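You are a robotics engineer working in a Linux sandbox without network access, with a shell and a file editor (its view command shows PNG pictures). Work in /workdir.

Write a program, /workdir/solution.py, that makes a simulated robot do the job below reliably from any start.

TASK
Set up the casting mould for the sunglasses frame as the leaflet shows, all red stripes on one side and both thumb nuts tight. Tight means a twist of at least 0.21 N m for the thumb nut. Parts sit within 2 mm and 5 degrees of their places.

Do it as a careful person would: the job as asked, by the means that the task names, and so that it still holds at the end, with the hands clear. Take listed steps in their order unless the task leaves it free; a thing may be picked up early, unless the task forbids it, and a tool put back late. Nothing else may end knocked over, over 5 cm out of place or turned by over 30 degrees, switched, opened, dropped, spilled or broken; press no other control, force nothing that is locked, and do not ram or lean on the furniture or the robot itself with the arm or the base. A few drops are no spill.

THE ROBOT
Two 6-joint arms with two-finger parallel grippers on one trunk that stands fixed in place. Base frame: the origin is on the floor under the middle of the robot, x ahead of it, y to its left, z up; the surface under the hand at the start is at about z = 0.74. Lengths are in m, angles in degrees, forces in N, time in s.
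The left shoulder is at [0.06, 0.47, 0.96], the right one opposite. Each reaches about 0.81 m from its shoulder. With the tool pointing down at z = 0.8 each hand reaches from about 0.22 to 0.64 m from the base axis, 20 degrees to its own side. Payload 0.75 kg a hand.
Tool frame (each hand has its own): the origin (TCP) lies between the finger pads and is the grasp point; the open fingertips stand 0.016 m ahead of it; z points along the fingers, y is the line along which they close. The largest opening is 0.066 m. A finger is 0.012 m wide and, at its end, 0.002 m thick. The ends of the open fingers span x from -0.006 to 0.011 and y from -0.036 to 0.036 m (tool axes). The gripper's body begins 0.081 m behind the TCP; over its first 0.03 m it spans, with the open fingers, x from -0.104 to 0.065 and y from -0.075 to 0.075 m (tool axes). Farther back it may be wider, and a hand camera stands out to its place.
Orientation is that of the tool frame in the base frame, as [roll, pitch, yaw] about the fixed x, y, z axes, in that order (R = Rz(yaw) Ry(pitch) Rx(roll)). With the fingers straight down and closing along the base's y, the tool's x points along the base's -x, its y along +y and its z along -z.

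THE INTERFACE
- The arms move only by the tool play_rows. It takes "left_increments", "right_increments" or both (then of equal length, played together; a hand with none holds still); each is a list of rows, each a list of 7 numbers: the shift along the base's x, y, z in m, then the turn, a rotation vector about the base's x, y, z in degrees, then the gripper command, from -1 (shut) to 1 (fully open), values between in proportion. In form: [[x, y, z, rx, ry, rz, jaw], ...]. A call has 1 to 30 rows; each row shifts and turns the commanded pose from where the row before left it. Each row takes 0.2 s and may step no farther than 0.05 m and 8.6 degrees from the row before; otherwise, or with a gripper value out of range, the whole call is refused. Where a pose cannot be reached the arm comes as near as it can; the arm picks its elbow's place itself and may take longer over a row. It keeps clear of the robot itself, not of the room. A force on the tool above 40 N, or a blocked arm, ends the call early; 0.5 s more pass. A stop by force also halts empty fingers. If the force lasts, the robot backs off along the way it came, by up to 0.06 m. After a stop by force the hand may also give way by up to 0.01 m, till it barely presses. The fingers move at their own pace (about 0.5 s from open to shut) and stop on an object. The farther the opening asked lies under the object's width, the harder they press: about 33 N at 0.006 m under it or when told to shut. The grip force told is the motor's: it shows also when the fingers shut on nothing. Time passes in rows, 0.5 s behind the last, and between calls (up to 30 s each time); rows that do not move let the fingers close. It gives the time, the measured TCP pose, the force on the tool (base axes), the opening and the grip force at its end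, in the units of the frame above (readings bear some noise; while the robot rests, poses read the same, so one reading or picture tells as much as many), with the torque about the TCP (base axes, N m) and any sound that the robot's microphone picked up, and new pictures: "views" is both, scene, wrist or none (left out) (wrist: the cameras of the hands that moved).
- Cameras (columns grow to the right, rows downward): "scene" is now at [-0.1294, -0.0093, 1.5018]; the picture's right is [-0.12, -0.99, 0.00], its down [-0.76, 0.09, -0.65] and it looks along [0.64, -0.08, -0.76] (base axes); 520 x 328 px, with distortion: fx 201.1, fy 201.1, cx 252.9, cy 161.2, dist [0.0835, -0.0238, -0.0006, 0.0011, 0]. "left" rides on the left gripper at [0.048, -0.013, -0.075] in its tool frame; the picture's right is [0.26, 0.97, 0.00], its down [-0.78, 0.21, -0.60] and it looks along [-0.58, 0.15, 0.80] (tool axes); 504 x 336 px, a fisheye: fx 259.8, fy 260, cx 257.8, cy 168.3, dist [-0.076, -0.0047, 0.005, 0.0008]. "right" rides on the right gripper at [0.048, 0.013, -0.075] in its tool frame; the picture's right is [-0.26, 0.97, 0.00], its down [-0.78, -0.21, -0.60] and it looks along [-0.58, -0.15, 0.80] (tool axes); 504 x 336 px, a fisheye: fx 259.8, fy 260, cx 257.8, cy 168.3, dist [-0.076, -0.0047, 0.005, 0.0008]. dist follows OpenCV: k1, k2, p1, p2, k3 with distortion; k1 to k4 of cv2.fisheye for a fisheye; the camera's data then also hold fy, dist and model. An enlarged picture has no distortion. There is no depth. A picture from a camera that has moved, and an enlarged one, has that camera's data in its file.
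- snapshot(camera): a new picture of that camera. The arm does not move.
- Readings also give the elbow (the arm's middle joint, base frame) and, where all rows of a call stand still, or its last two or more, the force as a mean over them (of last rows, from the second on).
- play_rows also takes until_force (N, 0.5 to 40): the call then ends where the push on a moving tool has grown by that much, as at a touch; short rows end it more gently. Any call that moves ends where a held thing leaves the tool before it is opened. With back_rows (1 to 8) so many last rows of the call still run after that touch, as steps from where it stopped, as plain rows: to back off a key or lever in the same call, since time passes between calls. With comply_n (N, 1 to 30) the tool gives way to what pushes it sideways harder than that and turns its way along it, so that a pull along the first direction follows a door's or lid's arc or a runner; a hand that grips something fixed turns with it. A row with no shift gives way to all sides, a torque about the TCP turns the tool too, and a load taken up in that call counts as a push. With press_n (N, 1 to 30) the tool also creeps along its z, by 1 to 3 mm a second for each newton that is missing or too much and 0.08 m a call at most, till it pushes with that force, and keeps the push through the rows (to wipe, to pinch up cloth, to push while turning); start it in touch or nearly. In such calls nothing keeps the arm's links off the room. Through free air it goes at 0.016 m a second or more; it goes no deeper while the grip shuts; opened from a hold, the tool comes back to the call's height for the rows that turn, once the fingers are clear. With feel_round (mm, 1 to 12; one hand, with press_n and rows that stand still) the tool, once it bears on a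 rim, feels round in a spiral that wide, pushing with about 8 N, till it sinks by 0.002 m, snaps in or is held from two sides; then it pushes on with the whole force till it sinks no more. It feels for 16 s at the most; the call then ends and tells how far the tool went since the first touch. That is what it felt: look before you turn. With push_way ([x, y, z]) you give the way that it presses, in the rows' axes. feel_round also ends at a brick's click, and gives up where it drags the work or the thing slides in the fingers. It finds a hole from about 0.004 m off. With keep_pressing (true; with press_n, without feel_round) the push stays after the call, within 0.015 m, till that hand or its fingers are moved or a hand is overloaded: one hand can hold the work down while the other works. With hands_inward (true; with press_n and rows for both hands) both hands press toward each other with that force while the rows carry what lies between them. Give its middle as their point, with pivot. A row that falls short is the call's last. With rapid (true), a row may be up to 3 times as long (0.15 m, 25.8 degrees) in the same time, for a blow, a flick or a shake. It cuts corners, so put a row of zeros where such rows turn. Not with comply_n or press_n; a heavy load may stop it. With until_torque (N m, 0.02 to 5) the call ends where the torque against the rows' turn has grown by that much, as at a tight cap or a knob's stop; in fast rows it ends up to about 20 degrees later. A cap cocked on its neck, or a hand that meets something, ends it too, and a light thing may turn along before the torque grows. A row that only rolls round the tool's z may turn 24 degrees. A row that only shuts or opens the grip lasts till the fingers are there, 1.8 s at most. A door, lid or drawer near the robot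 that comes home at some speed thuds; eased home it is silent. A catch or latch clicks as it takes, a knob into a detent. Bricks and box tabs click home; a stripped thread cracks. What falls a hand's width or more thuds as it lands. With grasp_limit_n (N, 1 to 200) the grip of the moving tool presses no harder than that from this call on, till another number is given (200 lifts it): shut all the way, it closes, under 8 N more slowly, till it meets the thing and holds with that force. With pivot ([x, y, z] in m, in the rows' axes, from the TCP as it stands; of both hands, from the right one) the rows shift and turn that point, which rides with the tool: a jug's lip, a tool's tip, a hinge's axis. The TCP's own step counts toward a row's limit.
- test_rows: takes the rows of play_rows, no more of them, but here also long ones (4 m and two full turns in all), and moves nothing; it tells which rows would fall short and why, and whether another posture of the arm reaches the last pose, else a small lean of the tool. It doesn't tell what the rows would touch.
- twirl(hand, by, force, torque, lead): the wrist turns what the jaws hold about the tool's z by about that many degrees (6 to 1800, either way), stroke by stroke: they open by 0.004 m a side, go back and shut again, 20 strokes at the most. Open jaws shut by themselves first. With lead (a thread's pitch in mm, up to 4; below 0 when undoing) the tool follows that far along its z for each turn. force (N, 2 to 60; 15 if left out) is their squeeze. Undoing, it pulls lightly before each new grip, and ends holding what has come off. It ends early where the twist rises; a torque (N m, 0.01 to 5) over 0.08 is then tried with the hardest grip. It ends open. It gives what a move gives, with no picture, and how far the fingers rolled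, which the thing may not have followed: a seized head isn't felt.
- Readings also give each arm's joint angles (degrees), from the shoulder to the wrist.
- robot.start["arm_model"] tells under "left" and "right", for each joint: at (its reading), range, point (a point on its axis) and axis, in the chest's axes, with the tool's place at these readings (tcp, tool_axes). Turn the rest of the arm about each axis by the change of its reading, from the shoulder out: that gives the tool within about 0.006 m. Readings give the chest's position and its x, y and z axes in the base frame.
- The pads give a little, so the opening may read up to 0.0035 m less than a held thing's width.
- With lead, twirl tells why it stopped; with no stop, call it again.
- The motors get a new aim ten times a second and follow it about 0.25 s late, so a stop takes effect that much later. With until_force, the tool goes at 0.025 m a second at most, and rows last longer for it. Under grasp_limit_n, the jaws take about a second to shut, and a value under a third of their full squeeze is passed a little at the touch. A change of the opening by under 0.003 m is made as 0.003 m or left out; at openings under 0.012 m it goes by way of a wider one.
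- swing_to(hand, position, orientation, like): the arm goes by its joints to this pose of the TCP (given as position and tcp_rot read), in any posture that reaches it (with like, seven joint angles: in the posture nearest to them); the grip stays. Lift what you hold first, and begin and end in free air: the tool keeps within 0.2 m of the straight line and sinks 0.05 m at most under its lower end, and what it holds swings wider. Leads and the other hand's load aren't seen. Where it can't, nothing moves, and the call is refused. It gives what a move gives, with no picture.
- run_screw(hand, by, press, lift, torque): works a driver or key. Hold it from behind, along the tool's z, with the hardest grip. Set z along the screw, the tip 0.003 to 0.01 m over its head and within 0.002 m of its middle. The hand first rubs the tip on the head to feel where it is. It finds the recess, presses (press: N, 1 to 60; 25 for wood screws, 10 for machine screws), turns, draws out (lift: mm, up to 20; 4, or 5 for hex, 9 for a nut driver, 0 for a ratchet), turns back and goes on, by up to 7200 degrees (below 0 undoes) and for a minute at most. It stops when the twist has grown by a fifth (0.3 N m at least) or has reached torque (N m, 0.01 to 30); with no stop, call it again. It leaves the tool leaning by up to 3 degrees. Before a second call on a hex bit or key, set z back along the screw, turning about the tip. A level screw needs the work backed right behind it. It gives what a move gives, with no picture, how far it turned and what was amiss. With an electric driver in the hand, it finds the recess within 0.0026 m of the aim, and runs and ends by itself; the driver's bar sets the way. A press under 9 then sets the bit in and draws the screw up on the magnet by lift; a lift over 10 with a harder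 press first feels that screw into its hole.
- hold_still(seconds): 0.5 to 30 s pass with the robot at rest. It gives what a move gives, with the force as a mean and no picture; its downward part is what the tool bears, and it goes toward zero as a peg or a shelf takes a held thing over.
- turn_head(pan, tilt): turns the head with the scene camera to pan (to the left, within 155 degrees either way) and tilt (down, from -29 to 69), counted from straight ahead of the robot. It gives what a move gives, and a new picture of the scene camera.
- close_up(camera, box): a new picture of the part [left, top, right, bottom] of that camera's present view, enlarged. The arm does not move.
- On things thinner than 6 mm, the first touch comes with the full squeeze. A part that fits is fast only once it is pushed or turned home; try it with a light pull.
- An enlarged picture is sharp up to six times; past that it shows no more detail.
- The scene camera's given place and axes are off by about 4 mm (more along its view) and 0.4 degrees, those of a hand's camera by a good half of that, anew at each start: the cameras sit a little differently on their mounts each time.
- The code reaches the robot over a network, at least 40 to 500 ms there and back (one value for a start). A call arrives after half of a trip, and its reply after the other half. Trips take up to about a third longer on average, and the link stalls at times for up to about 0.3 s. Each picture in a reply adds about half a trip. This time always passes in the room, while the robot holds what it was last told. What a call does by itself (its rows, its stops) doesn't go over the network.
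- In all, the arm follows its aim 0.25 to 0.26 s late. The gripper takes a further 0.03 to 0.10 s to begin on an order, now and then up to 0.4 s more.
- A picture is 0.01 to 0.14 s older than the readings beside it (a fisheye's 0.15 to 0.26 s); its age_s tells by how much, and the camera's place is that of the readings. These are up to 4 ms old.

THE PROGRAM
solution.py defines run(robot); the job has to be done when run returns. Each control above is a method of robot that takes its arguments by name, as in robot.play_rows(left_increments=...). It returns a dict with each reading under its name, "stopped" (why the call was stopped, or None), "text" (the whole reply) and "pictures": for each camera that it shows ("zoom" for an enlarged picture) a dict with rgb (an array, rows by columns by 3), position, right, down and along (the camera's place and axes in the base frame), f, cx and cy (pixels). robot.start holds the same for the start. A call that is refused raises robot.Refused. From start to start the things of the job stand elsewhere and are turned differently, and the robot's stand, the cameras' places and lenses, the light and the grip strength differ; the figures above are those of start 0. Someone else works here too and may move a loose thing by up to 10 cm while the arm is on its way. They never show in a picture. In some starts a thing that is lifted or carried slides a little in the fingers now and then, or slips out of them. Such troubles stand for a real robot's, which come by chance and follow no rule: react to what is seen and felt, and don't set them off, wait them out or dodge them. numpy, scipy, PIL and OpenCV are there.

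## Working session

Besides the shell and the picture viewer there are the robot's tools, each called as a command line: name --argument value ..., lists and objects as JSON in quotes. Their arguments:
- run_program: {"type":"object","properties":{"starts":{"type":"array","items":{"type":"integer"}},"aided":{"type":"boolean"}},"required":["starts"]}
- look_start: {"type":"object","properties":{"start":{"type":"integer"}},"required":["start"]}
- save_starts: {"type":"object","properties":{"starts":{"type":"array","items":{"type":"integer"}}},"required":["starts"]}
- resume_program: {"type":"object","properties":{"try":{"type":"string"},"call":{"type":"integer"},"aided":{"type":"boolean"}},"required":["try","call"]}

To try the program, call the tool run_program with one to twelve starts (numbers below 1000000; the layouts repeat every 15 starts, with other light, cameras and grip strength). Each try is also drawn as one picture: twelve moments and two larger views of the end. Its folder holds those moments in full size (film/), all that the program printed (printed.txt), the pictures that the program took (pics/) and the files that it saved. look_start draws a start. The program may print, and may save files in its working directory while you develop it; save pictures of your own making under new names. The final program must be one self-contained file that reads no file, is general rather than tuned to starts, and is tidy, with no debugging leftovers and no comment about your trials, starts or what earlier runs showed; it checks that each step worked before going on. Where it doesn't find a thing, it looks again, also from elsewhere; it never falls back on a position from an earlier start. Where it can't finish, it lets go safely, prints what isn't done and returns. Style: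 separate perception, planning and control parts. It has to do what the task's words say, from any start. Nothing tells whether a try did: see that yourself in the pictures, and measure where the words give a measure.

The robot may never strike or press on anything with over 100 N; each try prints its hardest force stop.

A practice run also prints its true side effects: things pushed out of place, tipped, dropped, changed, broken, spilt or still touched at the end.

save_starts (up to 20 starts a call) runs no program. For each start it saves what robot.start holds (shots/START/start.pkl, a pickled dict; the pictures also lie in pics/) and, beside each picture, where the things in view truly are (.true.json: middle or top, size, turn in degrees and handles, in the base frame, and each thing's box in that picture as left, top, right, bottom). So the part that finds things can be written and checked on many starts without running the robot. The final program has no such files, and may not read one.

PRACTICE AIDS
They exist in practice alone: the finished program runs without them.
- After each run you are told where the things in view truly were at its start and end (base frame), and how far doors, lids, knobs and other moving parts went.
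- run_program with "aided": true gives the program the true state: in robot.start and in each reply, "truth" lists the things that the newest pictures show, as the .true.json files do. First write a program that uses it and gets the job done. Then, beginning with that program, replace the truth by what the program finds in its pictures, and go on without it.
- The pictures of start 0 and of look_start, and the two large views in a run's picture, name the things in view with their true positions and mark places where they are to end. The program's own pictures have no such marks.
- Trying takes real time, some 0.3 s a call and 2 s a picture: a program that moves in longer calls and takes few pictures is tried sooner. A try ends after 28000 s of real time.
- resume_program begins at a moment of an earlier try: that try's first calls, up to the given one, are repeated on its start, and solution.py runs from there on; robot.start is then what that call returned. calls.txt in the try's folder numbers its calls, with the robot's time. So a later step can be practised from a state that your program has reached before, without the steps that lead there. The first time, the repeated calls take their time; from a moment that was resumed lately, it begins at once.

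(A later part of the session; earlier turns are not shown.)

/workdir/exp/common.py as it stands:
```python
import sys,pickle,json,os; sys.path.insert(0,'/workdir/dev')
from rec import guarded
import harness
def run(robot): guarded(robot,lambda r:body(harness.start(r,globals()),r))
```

```bash
cd /workdir; for s in 6 8 11 14; do echo "== $s"; grep -E "\] +(turned|nut|stroke)" runs/029_start$s/notes.txt | python3 -c "
import sys,re
o=[]
for l in sys.stdin:
    t=re.sub(r'\[(\d+)\|.*?\] +',r'\1 ',l,count=1).replace('thumb nut ','').split()
    if t[1]=='stroke': o.append('\n%s %s n%s l%.0f'%(t[0],t[2][0],t[3],float(t[4])))
    elif t[1]=='nut': o.append('h%.1f s%s'%(float(t[2]),t[-3]))
    elif t[2]=='slow': o.append('SLOW %s %.2f'%(t[3][0],float(t[4])))
    else: o.append('%s %.2f w%.1f'%(t[2][0],float(t[3]),float(t[4])*1e3))
print(re.sub(r'\n(?!\d+ \w n\d+ l\d+ h[0-9.]+ s\S+ SLOW)',' | ',' '.join(o)))"; done
```

```text
== 6
 | 775 l n43 l1 h6.9 s0.70 F 0.06 w26.6  | 794 l n43 l1 h6.0 s0.70 F 0.12 w26.6  | 818 l n43 l1 h4.9 s0.69 F 0.07 w26.6  | 837 l n43 l1 h3.8 s0.72 F 0.02 w26.6  | 860 l n43 l1 h2.5 s0.68 F 0.07 w26.4  | 876 l n43 l1 h1.5 s0.71 F 0.09 w26.4  | 895 l n43 l1 h0.2 s0.70 T -0.26 w26.4 
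913 r n43 l1 h0.0 s0.72 SLOW T -0.24 T 0.36 w26.4  | 973 r n43 l1 h7.1 s0.72 F 0.12 w26.4  | 989 r n43 l1 h6.3 s0.70 F 0.10 w26.4  | 1005 r n43 l1 h5.0 s0.74 F 0.11 w26.4  | 1022 r n43 l1 h4.1 s0.74 F 0.01 w26.6  | 1040 r n43 l1 h2.3 s0.73 F 0.10 w26.4  | 1057 r n43 l1 h1.8 s0.73 F 0.09 w26.4  | 1078 r n42 l1 h0.7 s0.73 T -0.22 w26.6 
1093 r n43 l1 h0.0 s0.70 SLOW T -0.30 T 0.31 w26.4
== 8
 | 1078 l n43 l1 h7.0 s0.73 T -0.09 w26.4  | 1097 l n43 l1 h7.2 s0.71 F 0.12 w26.7  | 1113 l n43 l1 h5.8 s0.70 F 0.05 w26.7  | 1131 l n43 l1 h5.2 s0.70 F 0.06 w26.4  | 1149 l n43 l1 h3.6 s0.68 F 0.09 w26.4  | 1166 l n43 l1 h2.9 s0.72 F 0.06 w26.4  | 1191 l n43 l1 h1.3 s0.74 F 0.14 w26.4  | 1211 l n43 l1 h0.1 s0.73 T -0.06 w26.4 
1227 l n42 l1 h0.7 s0.72 SLOW F 0.01 T 0.13 w27.0 
1243 l n42 l1 h0.7 s0.72 SLOW F 0.04 F 0.08 w26.4  | 1260 l n43 l1 h0.1 s0.71 T -0.22 w27.0 
1279 l n43 l1 h0.0 s0.71 SLOW T -0.19 T 0.18 w26.7  | 1335 r n43 l1 h7.4 s0.73 F 0.10 w27.0  | 1351 r n43 l1 h6.3 s0.71 F 0.04 w26.7  | 1369 r n43 l1 h5.3 s0.72 F 0.10 w26.7  | 1385 r n42 l1 h4.3 s0.72 F 0.12 w26.7  | 1406 r n42 l1 h2.7 s0.70 F 0.14 w26.4  | 1424 r n43 l1 h1.7 s0.75 F 0.06 w26.4  | 1441 r n43 l1 h0.9 s0.72 T -0.20 w26.4 
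1458 r n43 l1 h0.0 s0.71 SLOW T -0.29 T 0.32 w27.0
== 11
 | 1026 l n23 l11 h7.5 s0.72 F 0.15 w26.6  | 1043 l n23 l11 h7.4 s0.73 F 0.14 w26.7  | 1064 l n23 l11 h6.7 s0.74 F 0.13 w26.4  | 1083 l n20 l1 h6.0 s0.73 F 0.12 w26.9  | 1103 l n20 l1 h5.0 s0.67 F 0.06 w26.7  | 1119 l n43 l1 h4.7 s0.69 F 0.06 w26.6  | 1137 l n43 l1 h3.3 s0.73 F 0.06 w26.6  | 1154 l n43 l1 h2.3 s0.71 F 0.06 w26.6  | 1170 l n43 l1 h1.0 s0.74 F 0.11 w26.6  | 1186 l n43 l1 h0.7 s0.70 T -0.19 w26.6 
1203 l n43 l1 h0.0 s0.69 SLOW T -0.17 T 0.46 w26.6  | 1261 r n43 l1 h7.2 s0.67 F 0.11 w26.6  | 1276 r n43 l1 h6.3 s0.71 F 0.11 w26.6  | 1294 r n43 l1 h4.5 s0.62 F 0.07 w26.6  | 1310 r n43 l1 h3.8 s0.70 F 0.13 w26.6  | 1325 r n42 l1 h2.7 s0.71 F 0.12 w26.6  | 1341 r n43 l1 h1.7 s0.66 F 0.13 w26.7  | 1358 r n43 l1 h0.6 s0.70 T -0.16 w26.6 
1373 r n43 l1 h0.0 s0.68 SLOW T -0.21 T 0.33 w26.7
== 14
 | 817 l n43 l1 h7.0 s0.69 F 0.05 w26.5  | 834 l n43 l1 h5.8 s0.68 F 0.13 w26.5  | 852 l n43 l1 h4.8 s0.70 F 0.10 w26.5  | 869 l n43 l1 h3.7 s0.70 F 0.14 w26.5  | 890 l n43 l1 h2.8 s0.73 F 0.14 w26.5  | 909 l n43 l1 h1.4 s0.73 F 0.12 w26.5  | 926 l n43 l1 h0.3 s0.70 T -0.22 w26.5 
945 l n43 l1 h0.0 s0.70 SLOW T -0.04 T 0.34 w26.5  | 1016 r n43 l1 h7.2 s0.72 F 0.12 w26.4  | 1030 r n43 l1 h6.5 s0.71 F 0.09 w26.4  | 1048 r n43 l1 h5.5 s0.71 F 0.01 w26.4  | 1066 r n43 l1 h4.3 s0.70 F 0.06 w26.5  | 1083 r n43 l1 h2.9 s0.74 F 0.06 w26.4  | 1101 r n43 l1 h1.8 s0.72 F 0.08 w26.5  | 1118 r n42 l1 h0.9 s0.69 T -0.29 w26.5 
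1136 r n43 l1 h0.0 s0.69 SLOW T -0.16 T 0.21 w26.9
```

```bash
cd /workdir; wc -l src/*; cat build.py; cat src/j_job.py
```

```text
   228 src/a_base.py
   129 src/b_solid.py
   192 src/c_parts.py
   308 src/d_vision.py
   204 src/e_survey.py
   283 src/f_plan.py
   151 src/g_control.py
   193 src/h_place.py
   268 src/i_job.py
   245 src/j_job.py
  2201 total
import glob,sys
src=''.join(open(f).read() for f in sorted(glob.glob('/workdir/src/[a-z]_*.py')))
open('/workdir/dev/lib.py','w').write(src)
if len(sys.argv)>1:
    open('/workdir/solution.py','w').write(src+('' if sys.argv[1]=='final' else '\n\n'+open('/workdir/exp/common.py').read()+open(sys.argv[1]).read()))


class Job(Handling):
    """The steps of the leaflet, and what to do when one of them fails."""

    NEAR, TRIES = 0.40, 7
    is_upset = False

    def in_the_way(self, swept):
        bodies = [(each.solid, raised(each.pose, 1)) for each in swept]
        return [thing for thing in self.loose if clearance([(thing.solid, raised(thing.pose, 1))], bodies, 4 * MM) < 4 * MM]

    def put_aside(self, thing, keep_free=()):
        for action in (self.take, None)[bool(self.load):]:
            move = self.plan(thing, None, keep_free=keep_free)
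            if move is None:
                raise Trouble("the %s cannot be put aside" % thing.kind.name)
            self.report("aside", thing, move)
            action(thing, move) if action else self.put_down(move.end)

    def pull_near(self):
        """Draws the bolster towards the robot, so that the hands can work on it nearly upright."""
        start = self.bolster.pose
        edge = self.table.places[self.table.top & (np.abs(self.table.places[..., 1] - start[1, 3]) < 0.13), 0].min()
        goal = flat_frame(max(self.NEAR, edge + 0.07), start[1, 3], TABLE, np.sign(yaw_of(start)) * np.pi / 2)
        if start[0, 3] < goal[0, 3] + 0.025:
            return
        lane = [Thing(self.bolster.solid, pose) for pose in [start, *between(start, goal, 0.04)]]
        for thing in [self.load.thing] if self.load else self.in_the_way(lane):
            self.put_aside(thing, lane)
        holds = [self.reach_stud(arm, [each.pose for each in lane]) for arm in range(2)]
        for hand, _, _ in holds:
            hand.set_jaw(0, rest=4)
        for pose in between(self.bolster.pose, goal, 12 * MM):
            for hand, hold, _ in holds:
                hand.glide(pose @ hold, 3 * MM, free=False)
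        right, left = (apply(hand.pose, point) for hand, _, point in holds)
        self.bolster.pose = flat_frame(*(right + left)[:2] / 2, TABLE, np.arctan2(*((left - right) * goal[1, 0])[1::-1]))
        for hand, _, _ in holds:
            hand.ease()
        for hand, _, _ in holds:
            self.withdraw(hand)
        self.sight_mould([self.cameras.wide("right")], self.bolster.middle)
        self.report("pulled", None, self.bolster.pose[:2, 3] / MM, yaw_of(self.bolster.pose) / DEG)

    def reach_stud(self, arm, lane):
        """Sets the open fingers of one hand round the stud on its side, so that they can follow it along the lane.

        Gives the hand, its pose in the bolster's frame, and the point that pinches.
        """
        hand, grips, start = self.hands[SIDES[arm]], grips_of(STUD_FOOT), lane[0]
        foot = frame(None, np.array([STUD * (2 * arm - 1) * np.sign(start[1, 0]), 0, 14]) * MM)
        passing = [body for pose in lane for body in carried(start @ inverse(pose), self.obstacles(self.bolster))]
        first, *later = (Station([self.models[side] for side in SIDES], STUD_FOOT, grips, pose @ foot,
                                 passing + [self.bolster.body]) for pose in lane)
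        first.costs += np.mean([station.costs for station in later], axis=0)
        first.costs[1 - arm] = np.inf
        move = first_move([first, first], grips)
        if move is None:
            raise Trouble("the %s hand does not reach the bolster" % hand.side)
        self.report("stud", None, move)
        hand.jaw, goal = 36 * MM, move.start @ move.grip.pose
        hold = inverse(start) @ goal
        self.travel(hand, shifted(goal, 65 * MM * way_in(goal)), rest=4)
        self.sight_mould([self.cameras.wide(hand.side)], move.start[:3, 3])
        hand.jaw = move.grip.opening(5 * MM)
        if not self.reach(hand, self.bolster.pose @ hold, move.grip.point):
            raise Trouble("the %s hand does not get round the stud" % hand.side)
        return hand, hold, move.grip.point

    def review(self):
        """Looks over the small parts that stand free on the mould, which a hand may have brushed since they went in."""
        exposed = list(itertools.takewhile(lambda thing: thing.kind not in (None, CAVITY, COVER, BAR, NUT), self.mould[::-1]))
        for hand in self.hands.values():
            things = [thing for thing in exposed if (thing.middle[1] > self.bolster.middle[1] + 0.01) == (hand.side == "left")]
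            if things:
                self.park(self.other(hand))
                next(self.look_round(hand, [np.mean([thing.middle for thing in things], axis=0)], 0.15), None)
                self.inspect(hand, things)

    def fetch(self, step):
        """Takes the best part for a step, or clears away what hinders that."""
        kind, seat = step[0], self.seat(step)
        if kind.large:
            self.review()
        if self.missing(kind):
            self.search_plate(kind) if kind.large else self.search(kind, *[self.last_seen[kind]] if kind in self.last_seen else [])
        parts = [thing for thing in self.loose if thing.kind is kind]
        if not parts:
            raise Trouble("no %s is to be seen" % kind.name)
        swept = [Thing(kind.solid, raised(seat, height)) for height in np.linspace(0, kind.entry + 10 * MM, 4)]
        hindering = [thing for thing in self.in_the_way(swept) if thing.kind is not kind]
        if hindering:
            return self.put_aside(hindering[0], swept)
        parts = self.in_the_way(swept) or parts
        options = [(move, thing) for thing in parts if (move := self.plan(thing, seat))]
        if options:
            move, thing = min(options, key=lambda option: option[0].cost)
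            self.report("plan", thing, move)
            in_place = np.linalg.norm(thing.middle - apply(seat, kind.solid.middle)) < 3 * MM and not kind.large
            return self.set_upright(thing, move, step) if in_place else self.take(thing, move)
        for thing, neighbour in itertools.product(parts, self.loose):
            near = np.linalg.norm(thing.middle - neighbour.middle) < 0.08 + neighbour.solid.radius
            if near and neighbour is not thing and self.plan(thing, seat, [neighbour]) and self.plan(neighbour, None):
                return self.put_aside(neighbour)
        raise Trouble("no hand can bring the %s to its place" % kind.name)

    def deliver(self, step):
        """Brings the load to its place, or to where it can be taken anew."""
        thing = self.load.thing
        move = self.plan(thing, self.seat(step)) if thing.kind is step[0] and self.load.failures < 2 else None
        self.report("replan", thing, move)
        if move is None:
            self.put_aside(thing)
        elif move.final:
            self.insert(step, inverse(self.seat(step)) @ move.end)
        else:
            self.put_down(move.end)

    def grip_nut(self, nut):
        """Sees how far down its stud a nut is, and grips it. Gives the hand and the joint angles of its stroke."""
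        side, holds = turning_stroke([self.models[side] for side in SIDES], nut.pose, self.obstacles(nut))
        hand, seat = self.hands[side], self.seat(nut.step)[2, 3]
        self.report("stroke", nut, side, len(holds), np.arccos(-holds[0][2, 2]) / DEG)
        self.park(self.other(hand))
        hand.jaw = 40 * MM
        self.travel(hand, raised(nut.pose @ holds[0], 36 * MM), rest=4)
        pictures = self.look_at(hand, nut, nut.pose)
        seen = self.sight_mould(pictures, nut.middle, nut)[0]
        match = fit(pictures, carried(seen, [nut.body]), seen @ nut.pose, FLAT * [0.3, 0.3, 3, 1, 1, 1], carried(seen, self.obstacles(nut)))
        if match.support < 0.5:
            raise Trouble("the thumb nut is not to be seen on its stud")
        height = np.clip((match.motion @ nut.pose)[2, 3] - seat, 0, THREAD)
        nut.pose, nut.snug = raised(nut.pose, seat + height - nut.pose[2, 3]), nut.snug and height < 1.5 * MM
        self.report("nut", nut, height / MM, self.bolster.pose[:2, 3] / MM, match)
        if not self.reach(hand, seen @ nut.pose @ holds[0], PINCH):
            raise Trouble("the fingers do not get round the thumb nut")
        hand.set_jaw(0, rest=4)
        if abs(hand.width - 26.7 * MM) > 2.5 * MM:
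            raise Trouble("the fingers missed the thumb nut")
        path = hand.model.joints_for(seen @ nut.pose @ holds)
        return hand, path - path[0] + hand.q

    def tighten(self, nut):
        """Gives a nut one stroke: a long one until it meets its seat, after that a slow one until it resists enough.

        The hand springs back a little when it is stopped, so the slow stroke goes on a little farther.
        """
        hand, path = self.grip_nut(nut)
        if nut.snug:
            path = ndimage.zoom(path[:10], (3, 1), order=1)
            nut.done = bool(hand.follow(path[1:-8], 1, False, until_torque=TIGHT + 0.01))
            self.report("turned", nut, "slow", nut.done, hand.torque[2], hand.width)
            hand.follow(path[np.abs(path - hand.q)[:-1, 5].argmin() + 1:][:8], 2, False)
            nut.snug = hand.torque[2] > TIGHT / 2
        else:
            nut.snug = bool(hand.follow(path[1:], 1, False, until_torque=0.12))
        self.report("turned", nut, nut.snug, hand.torque[2], hand.width, hand.q[5] / DEG)
        hand.ease()
        self.withdraw(hand)

    def placed(self, step):
        return next((thing for thing in self.mould if thing.step == step), None)

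    def advance(self, step):
        """One action towards a step of the leaflet."""
        if self.load:
            self.deliver(step)
        elif self.placed(step):
            self.tighten(self.placed(step))
        else:
            self.fetch(step)

    def recover(self):
        """Gets the hands free after a mishap, and notes what has been dropped or moved."""
        for hand in self.hands.values():
            hand.ease()
            load = self.load if self.load and self.load.hand is hand else None
            if load and not load.is_held:
                self.loose.remove(load.thing)
                self.last_seen[load.thing.kind], self.load, load = load.pose[:3, 3], None, None
            if load:
                load.failures += 1
            if self.passage(hand).room(hand.q) < 12 * MM:
                self.lift() if load else self.withdraw(hand)
        if self.mould_is_lost:
            self.search_mould()
        self.is_upset = self.mould_is_lost = False

    def attempt(self, action, *arguments, times=1):
        """Tries an action; tells what went wrong the last time, if it never worked."""
        for _ in range(times):
            try:
                if self.is_upset:
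                    self.recover()
                action(*arguments)
                return None
            except Exception as trouble:
                self.report("TROUBLE", None, trouble)
                self.is_upset, mishap = True, trouble
        return mishap

    def steps_left(self):
        return [step for step in LEAFLET if not any(thing.step == step and thing.done for thing in self.mould)]

    def prepare(self):
        if trouble := self.attempt(self.survey, times=3):
            raise Trouble(trouble)
        self.report("found", None, *["%s%s%.1f" % (t.kind.name[:5], (t.middle / MM).round(0).astype(int), t.pose[2, 2]) for t in self.loose])
        self.attempt(self.pull_near, times=5)

    def assemble(self):
        """Works through the leaflet. Only a nut that cannot be proved tight does not hold up the steps after it."""
        tries = dict.fromkeys(LEAFLET, 0)
        while steps := [step for step in self.steps_left() if tries[step] <= self.TRIES or not self.placed(step)]:
            if tries[steps[0]] > self.TRIES:
                raise Trouble("the %s does not get to its place" % steps[0][0].name)
            self.report("step" if not self.load else "carry", None, LEAFLET.index(steps[0]), steps[0][0].name)
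            tries[steps[0]] += 1 if self.attempt(self.advance, steps[0]) else 0.25
            if self.placed(LEAFLET[-1]):
                self.attempt(self.review)

    def clear_hands(self):
        """Sets down what is still held, if need be right below, and takes the hands away."""
        if self.load and self.attempt(self.put_aside, self.load.thing) and self.load:
            hand = self.load.hand
            passage = self.passage(hand)
            below = (raised(hand.pose, -depth) for depth in np.arange(0, 1, 2 * MM))
            hand.glide(next(pose for pose in below if passage.room(hand.model.joints_for(pose)) < 2 * MM), 3 * MM, free=False)
            self.let_go(self.load.pose)
        for hand in self.hands.values():
            self.park(hand)


def run(robot):
    job = Job(robot)
    try:
        job.prepare()
        job.assemble()
    except Trouble as trouble:
        print("Stopped: %s." % trouble)
    if job.attempt(job.clear_hands, times=3):
        print("The hands could not be taken clear.")
    for kind, x, y, _ in job.steps_left():
        print("Not done: the %s at (%d, %d) mm on the bolster plate." % (kind.name, x, y))
```

```bash
cd /workdir; cat src/i_job.py
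```

```text
# How a part that does not go on is led round while it is pushed: each round's radius in mm and its force in N.
FEELING = ((0.7, 3), (1.3, 3), (0.7, 8), (2, 3), (2.8, 3), (0.7, 14))
PUSHING = ((0.6, 4), (0.6, 9), (0.6, 16))


class Load:
    """A part in a hand: the grip that took it and its pose in the tool's frame."""

    def __init__(self, hand, thing, grip, held):
        self.hand, self.thing, self.grip, self.held, self.failures = hand, thing, grip, held, 0

    @property
    def pose(self):
        return self.hand.pose @ self.held

    @property
    def is_held(self):
        return abs(self.hand.width + 1 * MM - self.grip.width) < 3.5 * MM

    def tool_at(self, pose, height=0.0):
        return raised(pose, height) @ inverse(self.held)


class Handling(Workplace):
    """Taking parts, setting them down and putting them into the mould."""

    def __init__(self, robot):
        super().__init__(robot)
        self.last_seen, self.mould_is_lost = {}, False

    def seat(self, step):
        return self.bolster.pose @ frame(None, np.array(step[1:]) * MM)

    def plan(self, thing, seat, without=(), keep_free=()):
        kind, obstacles = thing.kind, self.obstacles(thing, *without)
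        models, grips = [self.models[side] for side in SIDES], grips_of(kind)
        if self.load:
            grip = self.load.grip
            grips = [Grip(inverse(self.load.held), grip.point, grip.line, grip.width), *grips]
            start = InHand(SIDES.index(self.load.hand.side), grips)
        else:
            start = Station(models, kind, grips, thing.pose, obstacles)
        return plan_move(models, thing, grips, start, seat, obstacles,
                         lambda: open_spots(self.table, [*self.things(thing), *keep_free], kind.solid.radius))

    def look_at(self, hand, thing, pose):
        """A wide and an enlarged picture, the better one for this part first."""
        pictures = [self.cameras.wide(hand.side), self.cameras.close(hand.side, apply(pose, thing.solid.corners), 14)]
        return pictures if thing.kind.large else pictures[::-1]

    def lose(self, thing, why):
        self.loose.remove(thing)
        self.last_seen[thing.kind] = thing.middle
        raise Trouble("the %s %s" % (thing.kind.name, why))

    def reach(self, hand, goal, point):
        """Lowers the open fingers round something; tells whether they got there."""
        hand.glide(hand.poised(goal, point, 30 * MM * way_in(goal)))
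        for height, tolerance in ((19, 1.2), (8, 1.2), (2.5, 1.5), (0, 1.5)):
            hand.settle(shifted(goal, height * MM * way_in(goal)), point, tolerance * MM, free=height > 5)
        self.report("pinch", None, hand.error(goal, point))
        return np.linalg.norm(hand.error(goal, point)[:3]) < 4 * MM

    def pinch(self, thing, move):
        """Shuts the fingers on a part. Gives the pictures that it was aimed at by."""
        hand, grip = self.hands[move.side], move.grip
        self.park(self.other(hand))
        thing.pose, hand.jaw = move.start, max(grip.opening(8 * MM), 36 * MM)
        above = raised(thing.pose @ grip.pose @ frame(None, (0, 0, -0.022)), 0.018)
        self.travel(hand, raised(above, self.passage(hand).rise(above)), rest=4)
        pictures, stands = self.look_at(hand, thing, thing.pose), abs(thing.pose[2, 2]) > 0.999
        match = fit(pictures, [thing.body], frame(None, thing.middle),
                    FLAT * ([1, 1, 1, 1, 1, 1.5] if stands else [1, 1, 1.5, 6, 6, 2]), self.obstacles(thing))
        if match.support < 0.45:
            self.lose(thing, "is not where it was")
        thing.pose, hand.jaw = match.motion @ thing.pose, grip.opening(3 * MM)
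        if not self.reach(hand, thing.pose @ grip.pose, grip.point):
            self.lose(thing, "could not be reached")
        thing.home = thing.pose if thing.home is None else thing.home
        hand.set_jaw(0, rest=4)
        self.load = Load(hand, thing, grip, grip.squeezed(inverse(hand.pose) @ thing.pose))
        if not self.load.is_held:
            raise Trouble("the fingers missed the %s" % thing.kind.name)
        return pictures

    def take(self, thing, move):
        self.pinch(thing, move)
        askew = move.grip.squeezed(inverse(self.load.hand.pose) @ thing.pose, flat=False)
        self.lift()
        self.check_hold(self.look_at(self.load.hand, thing, self.load.pose), askew)

    def lift(self):
        """Raises the load until it is clear of the table, and of the studs if it is on them."""
        load = self.load
        place = apply(inverse(self.bolster.pose), load.pose[:3, 3])
        on_mould = (np.abs(place[:2]) < [0.11, 0.03]).all()
        height = max((STUD_TOP + 12) * MM - place[2], 0) if on_mould else 35 * MM
        load.hand.glide(raised(load.hand.pose, height), 3 * MM, rest=3, free=not on_mould)

    def check_hold(self, pictures, *other_guesses):
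        """Sees how the part sits in the fingers, where it may have slid; tells whether that could be made out."""
        load, options = self.load, []
        if not load.is_held:
            raise Trouble("the %s has slipped out of the fingers" % load.thing.kind.name)
        tool = load.hand.model.true_pose(pictures[0].joints)
        guesses = [(load.held, (1, 0.4, 0.8, 1.5, 3, 1.5), 0.03), (load.held, (3.5, 0.5, 3.5, 2, 8, 2), 0)]
        for held, spread, bonus in guesses + [(held, (2, 0.5, 1.5, 4, 3, 1.5), 0) for held in other_guesses]:
            match = fit(pictures, [(load.thing.solid, tool @ held)], tool @ frame(None, load.grip.point),
                        np.array(spread) * np.repeat([MM, DEG], 3), self.obstacles(load.thing))
            options.append((match.support + bonus, inverse(tool) @ match.motion @ tool @ held))
        support, held = max(options, key=lambda option: option[0])
        load.held = held if support > 0.5 else load.held
        return support > 0.5

    def let_go(self, pose):
        hand, self.load.thing.pose = self.load.hand, pose
        hand.ease()
        self.load = None
        self.withdraw(hand)

    def withdraw(self, hand):
        hand.set_jaw(max(hand.width + 7 * MM, 12.5 * MM), rest=3)
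        hand.glide(shifted(hand.pose, 35 * MM * way_in(hand.pose)), 3 * MM, rest=3)

    def put_down(self, pose):
        load = self.load
        self.travel(load.hand, load.hand.poised(load.tool_at(pose), load.grip.point, 30 * MM * UP), rest=3)
        seen = self.check_hold(self.look_at(load.hand, load.thing, load.pose))
        for height in (18, 9, 4, 1, -2):
            load.hand.nudge(load.tool_at(pose, height * MM), load.grip.point, free=height > 2)
        self.let_go(shifted(pose, (load.pose[:3, 3] - pose[:3, 3]) * [1, 1, 0]))
        if not seen:
            self.lose(load.thing, "was set down askew")

    def sight_mould(self, pictures, point, *doubtful):
        """Notes where the mould stands. Gives the motion from there to where these pictures show its uppermost plate."""
        parts, anchor = [thing for thing in self.mould if thing not in doubtful], frame(None, point)
        if self.load:
            self.load.thing.pose = self.load.pose
        others, pictures = self.obstacles(*parts), sorted(pictures, key=lambda picture: picture.focal[0])
        bodies = [thing.body for thing in parts]
        whole = fit(pictures, bodies, anchor, FLAT * [1, 1, 2, 1, 1, 0.6], others)
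        if whole.support < 0.64:
            whole = max(whole, fit(pictures, bodies, anchor, FLAT * [4, 4, 2, 1, 1, 2.5], others), key=lambda match: match.support)
        if whole.support < 0.55:
            self.mould_is_lost = True
            raise Trouble("the mould is not where it was")
        plate = next((thing for thing in parts[::-1] if thing.kind in (CAVITY, COVER)), self.bolster)
        others += [(thing.solid, whole.motion @ thing.pose) for thing in parts if thing is not plate]
        match = align(pictures, [(plate.solid, whole.motion @ plate.pose)], anchor, FLAT / [3, 3, 1, 2, 2, 5], (4, 2), others)
        back = inverse(self.move_mould(whole.motion, point))
        return whole.motion @ back, match.motion @ whole.motion @ back

    def insert(self, step, turn):
        """Puts the load into its place, turned as planned."""
        load = self.load
        hand, thing, kind = load.hand, load.thing, load.thing.kind
        foot = kind.solid.middle * [1, 1, 0] + UP * kind.height * (turn[2, 2] < 0)
        mouth = shifted(load.tool_at(self.seat(step) @ turn, kind.entry), -0.065 * self.bolster.pose[:3, 1] * kind.large)
        self.travel(hand, hand.poised(mouth, apply(load.held, foot), 26 * MM * UP))
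        hand.nudge(raised(mouth, 15 * MM), apply(load.held, foot), rest=4)
        pictures = self.look_at(hand, thing, load.pose)
        if not self.check_hold(pictures):
            raise Trouble("the %s is not to be made out in the fingers" % kind.name)
        seen = self.sight_mould(pictures, apply(raised(self.seat(step) @ turn, kind.entry), foot))[kind not in (BAR, WASHER, NUT)]
        goal, tip = load.tool_at(seen @ self.seat(step) @ turn), apply(load.held, foot)
        poised = hand.poised(raised(goal, kind.entry / 2), tip, (kind.entry / 2 + 14 * MM) * UP)
        if np.abs(hand.error(poised, tip) / np.repeat([6 * MM, 1 * DEG], 3)).max() > 1:
            hand.glide(poised)
        end = max(THREAD * (kind is NUT), self.headroom(goal))
        level, goal = self.sink(hand, goal, tip, kind.entry, end)
        if level > (kind.slip + 2 * MM if kind.large else end + kind.entry - 2.5 * MM):
            raise Trouble("the %s does not go into its place" % kind.name)
        self.leave(step, turn, raised(goal, end))

    def headroom(self, goal):
        """How far above its goal the hand has to stop, lest the fingertips meet the mould."""
        load = self.load
        return next((height for height in np.arange(0, load.thing.kind.slip, 1 * MM) if clearance(
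            hand_bodies(raised(goal, height), load.hand.width), self.obstacles(load.thing), 1 * MM) > 0), load.thing.kind.slip)

    def sink(self, hand, goal, tip, entry, end):
        """Lowers a part from the mouth of its place, feeling about where it does not go on.

        Gives the height at which it has stopped, and the goal as the place has guided it.
        """
        hand.nudge(raised(goal, entry + 8 * MM), tip)
        hand.settle(raised(goal, entry + 3.5 * MM), tip, 0.4 * MM)
        self.report("near", None, hand.error(raised(goal, entry), tip))
        level = entry
        while level > end + 1.5 * MM:
            needed = max(level - 2.2 * MM, end + 1.5 * MM)
            hand.nudge(raised(goal, max(level - (4 if level > entry - 3 * MM else 7) * MM, end - 1 * MM)), tip, free=False)
            self.report("sink", None, hand.error(goal, tip))
            for radius, force in FEELING if hand.error(goal, tip)[2] > end + 3.5 * MM else PUSHING:
                if hand.error(goal, tip)[2] > needed:
                    hand.bear([shifted(goal, offset) for offset in ring(0, radius * MM, 10) + [0]], tip, force)
                    self.report("bear", None, radius, force, hand.error(goal, tip))
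            level = hand.error(goal, tip)[2]
            if level > needed:
                break
            goal = shifted(goal, hand.error(goal, tip)[:3] * [0.3, 0.3, 0])
        hand.bear([goal], tip, 4)
        self.report("home", None, hand.error(goal, tip))
        return hand.error(goal, tip)[2], goal

    def leave(self, step, turn, goal):
        """Lets go of a part in its place. It would wedge if the fingers still drew it aside."""
        hand, thing, point = self.load.hand, self.load.thing, self.load.grip.point
        for _ in range(0 if thing.kind.large else 4):
            if np.hypot(*hand.error(goal, point)[:2]) > 0.6 * MM:
                hand.bear([goal], point, 2)
                self.report("centre", None, hand.error(goal, point))
        self.let_go(raised(self.seat(step) @ turn, THREAD * (thing.kind is NUT)))
        self.loose.remove(thing)
        self.mould.append(thing)
        thing.step, thing.done = step, thing.kind is not NUT
        self.inspect(hand, [thing])

    def set_upright(self, thing, move, step):
        """Rights a part that leans in its place. If it is wedged there, pulling it out would lift the plate."""
        seen = self.sight_mould(self.pinch(thing, move), thing.middle)[1]
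        turn = max(thing.kind.alike, key=lambda turn: np.sum((self.seat(step) @ turn * thing.pose)[:3, :3]))
        goal = self.load.tool_at(seen @ self.seat(step) @ turn)
        self.load.hand.bear([goal], move.grip.point, 4)
        self.leave(step, turn, goal)

    def study(self, hand, thing):
        """Pictures of a part in the mould, with their camera's pose in the mould's own frame."""
        pictures = self.look_at(hand, thing, thing.pose)
        seen = self.sight_mould(pictures, thing.middle, thing)[1]
        back = inverse(seen @ self.bolster.pose)
        return [Picture(picture.data, back @ picture.pose, carried(back, picture.blockers)) for picture in pictures]

    def measure(self, pictures, thing):
        """A part's pose in the mould, what share of its tolerance it is off its place, and the match that tells so."""
        back = inverse(self.bolster.pose)
        foot = frame(None, apply(back, thing.middle) - UP * thing.kind.height / 2)
        match = fit(pictures, carried(back, [thing.body]), foot, np.array([0.5, 0.5, 2, 3, 3, 1.5]) * np.repeat([MM, DEG], 3),
                    carried(back, self.obstacles(thing)))
        pose = self.bolster.pose @ match.motion @ back @ thing.pose
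        off, lean = apply(pose, thing.solid.corners) - apply(thing.pose, thing.solid.corners), np.hypot(*match.motion[:2, 2])
        self.report("seat", thing, "side %.1f high %.1f..%.1f lean %.1f" % (np.linalg.norm(off[:, :2], axis=1).max() / MM, off[:, 2].min() / MM, off[:, 2].max() / MM, lean / DEG), match, len(pictures))
        return pose, max(np.linalg.norm(off[:, :2], axis=1).max() / (2 * MM), off[:, 2].max() / (2 * MM), lean / (3 * DEG)), match

    def inspect(self, hand, things):
        """Looks at parts in the mould, in doubt from several sides. One that is not in its place counts as loose again."""
        if Passage(hand.model, OPEN, [], self.obstacles()).room(hand.q, 3 * MM) >= 3 * MM:
            hand.set_jaw(OPEN, rest=3)
        views, findings = {thing: [] for thing in things}, {}
        for _ in itertools.chain([None], self.look_round(hand, [np.mean([thing.middle for thing in things], axis=0)] * 3, 0.15)):
            for thing in list(views):
                views[thing][:0] = self.study(hand, thing)
                findings[thing] = _, off, match = self.measure(views[thing], thing)
                if off < 0.75 and match.support > 0.6 and match.count > 25:
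                    del views[thing], findings[thing]
            if not views:
                return
        for thing, (pose, off, match) in findings.items():
            if match.support < 0.45 or off > 1 + 0.2 * thing.faults:
                self.mould.remove(thing)
                self.loose.append(thing)
                thing.pose, thing.step, thing.done, thing.faults = pose, None, False, thing.faults + 1
                if match.support < 0.45:
                    self.lose(thing, "is not to be seen in its place")
                raise Trouble("the %s does not sit right" % thing.kind.name)
```

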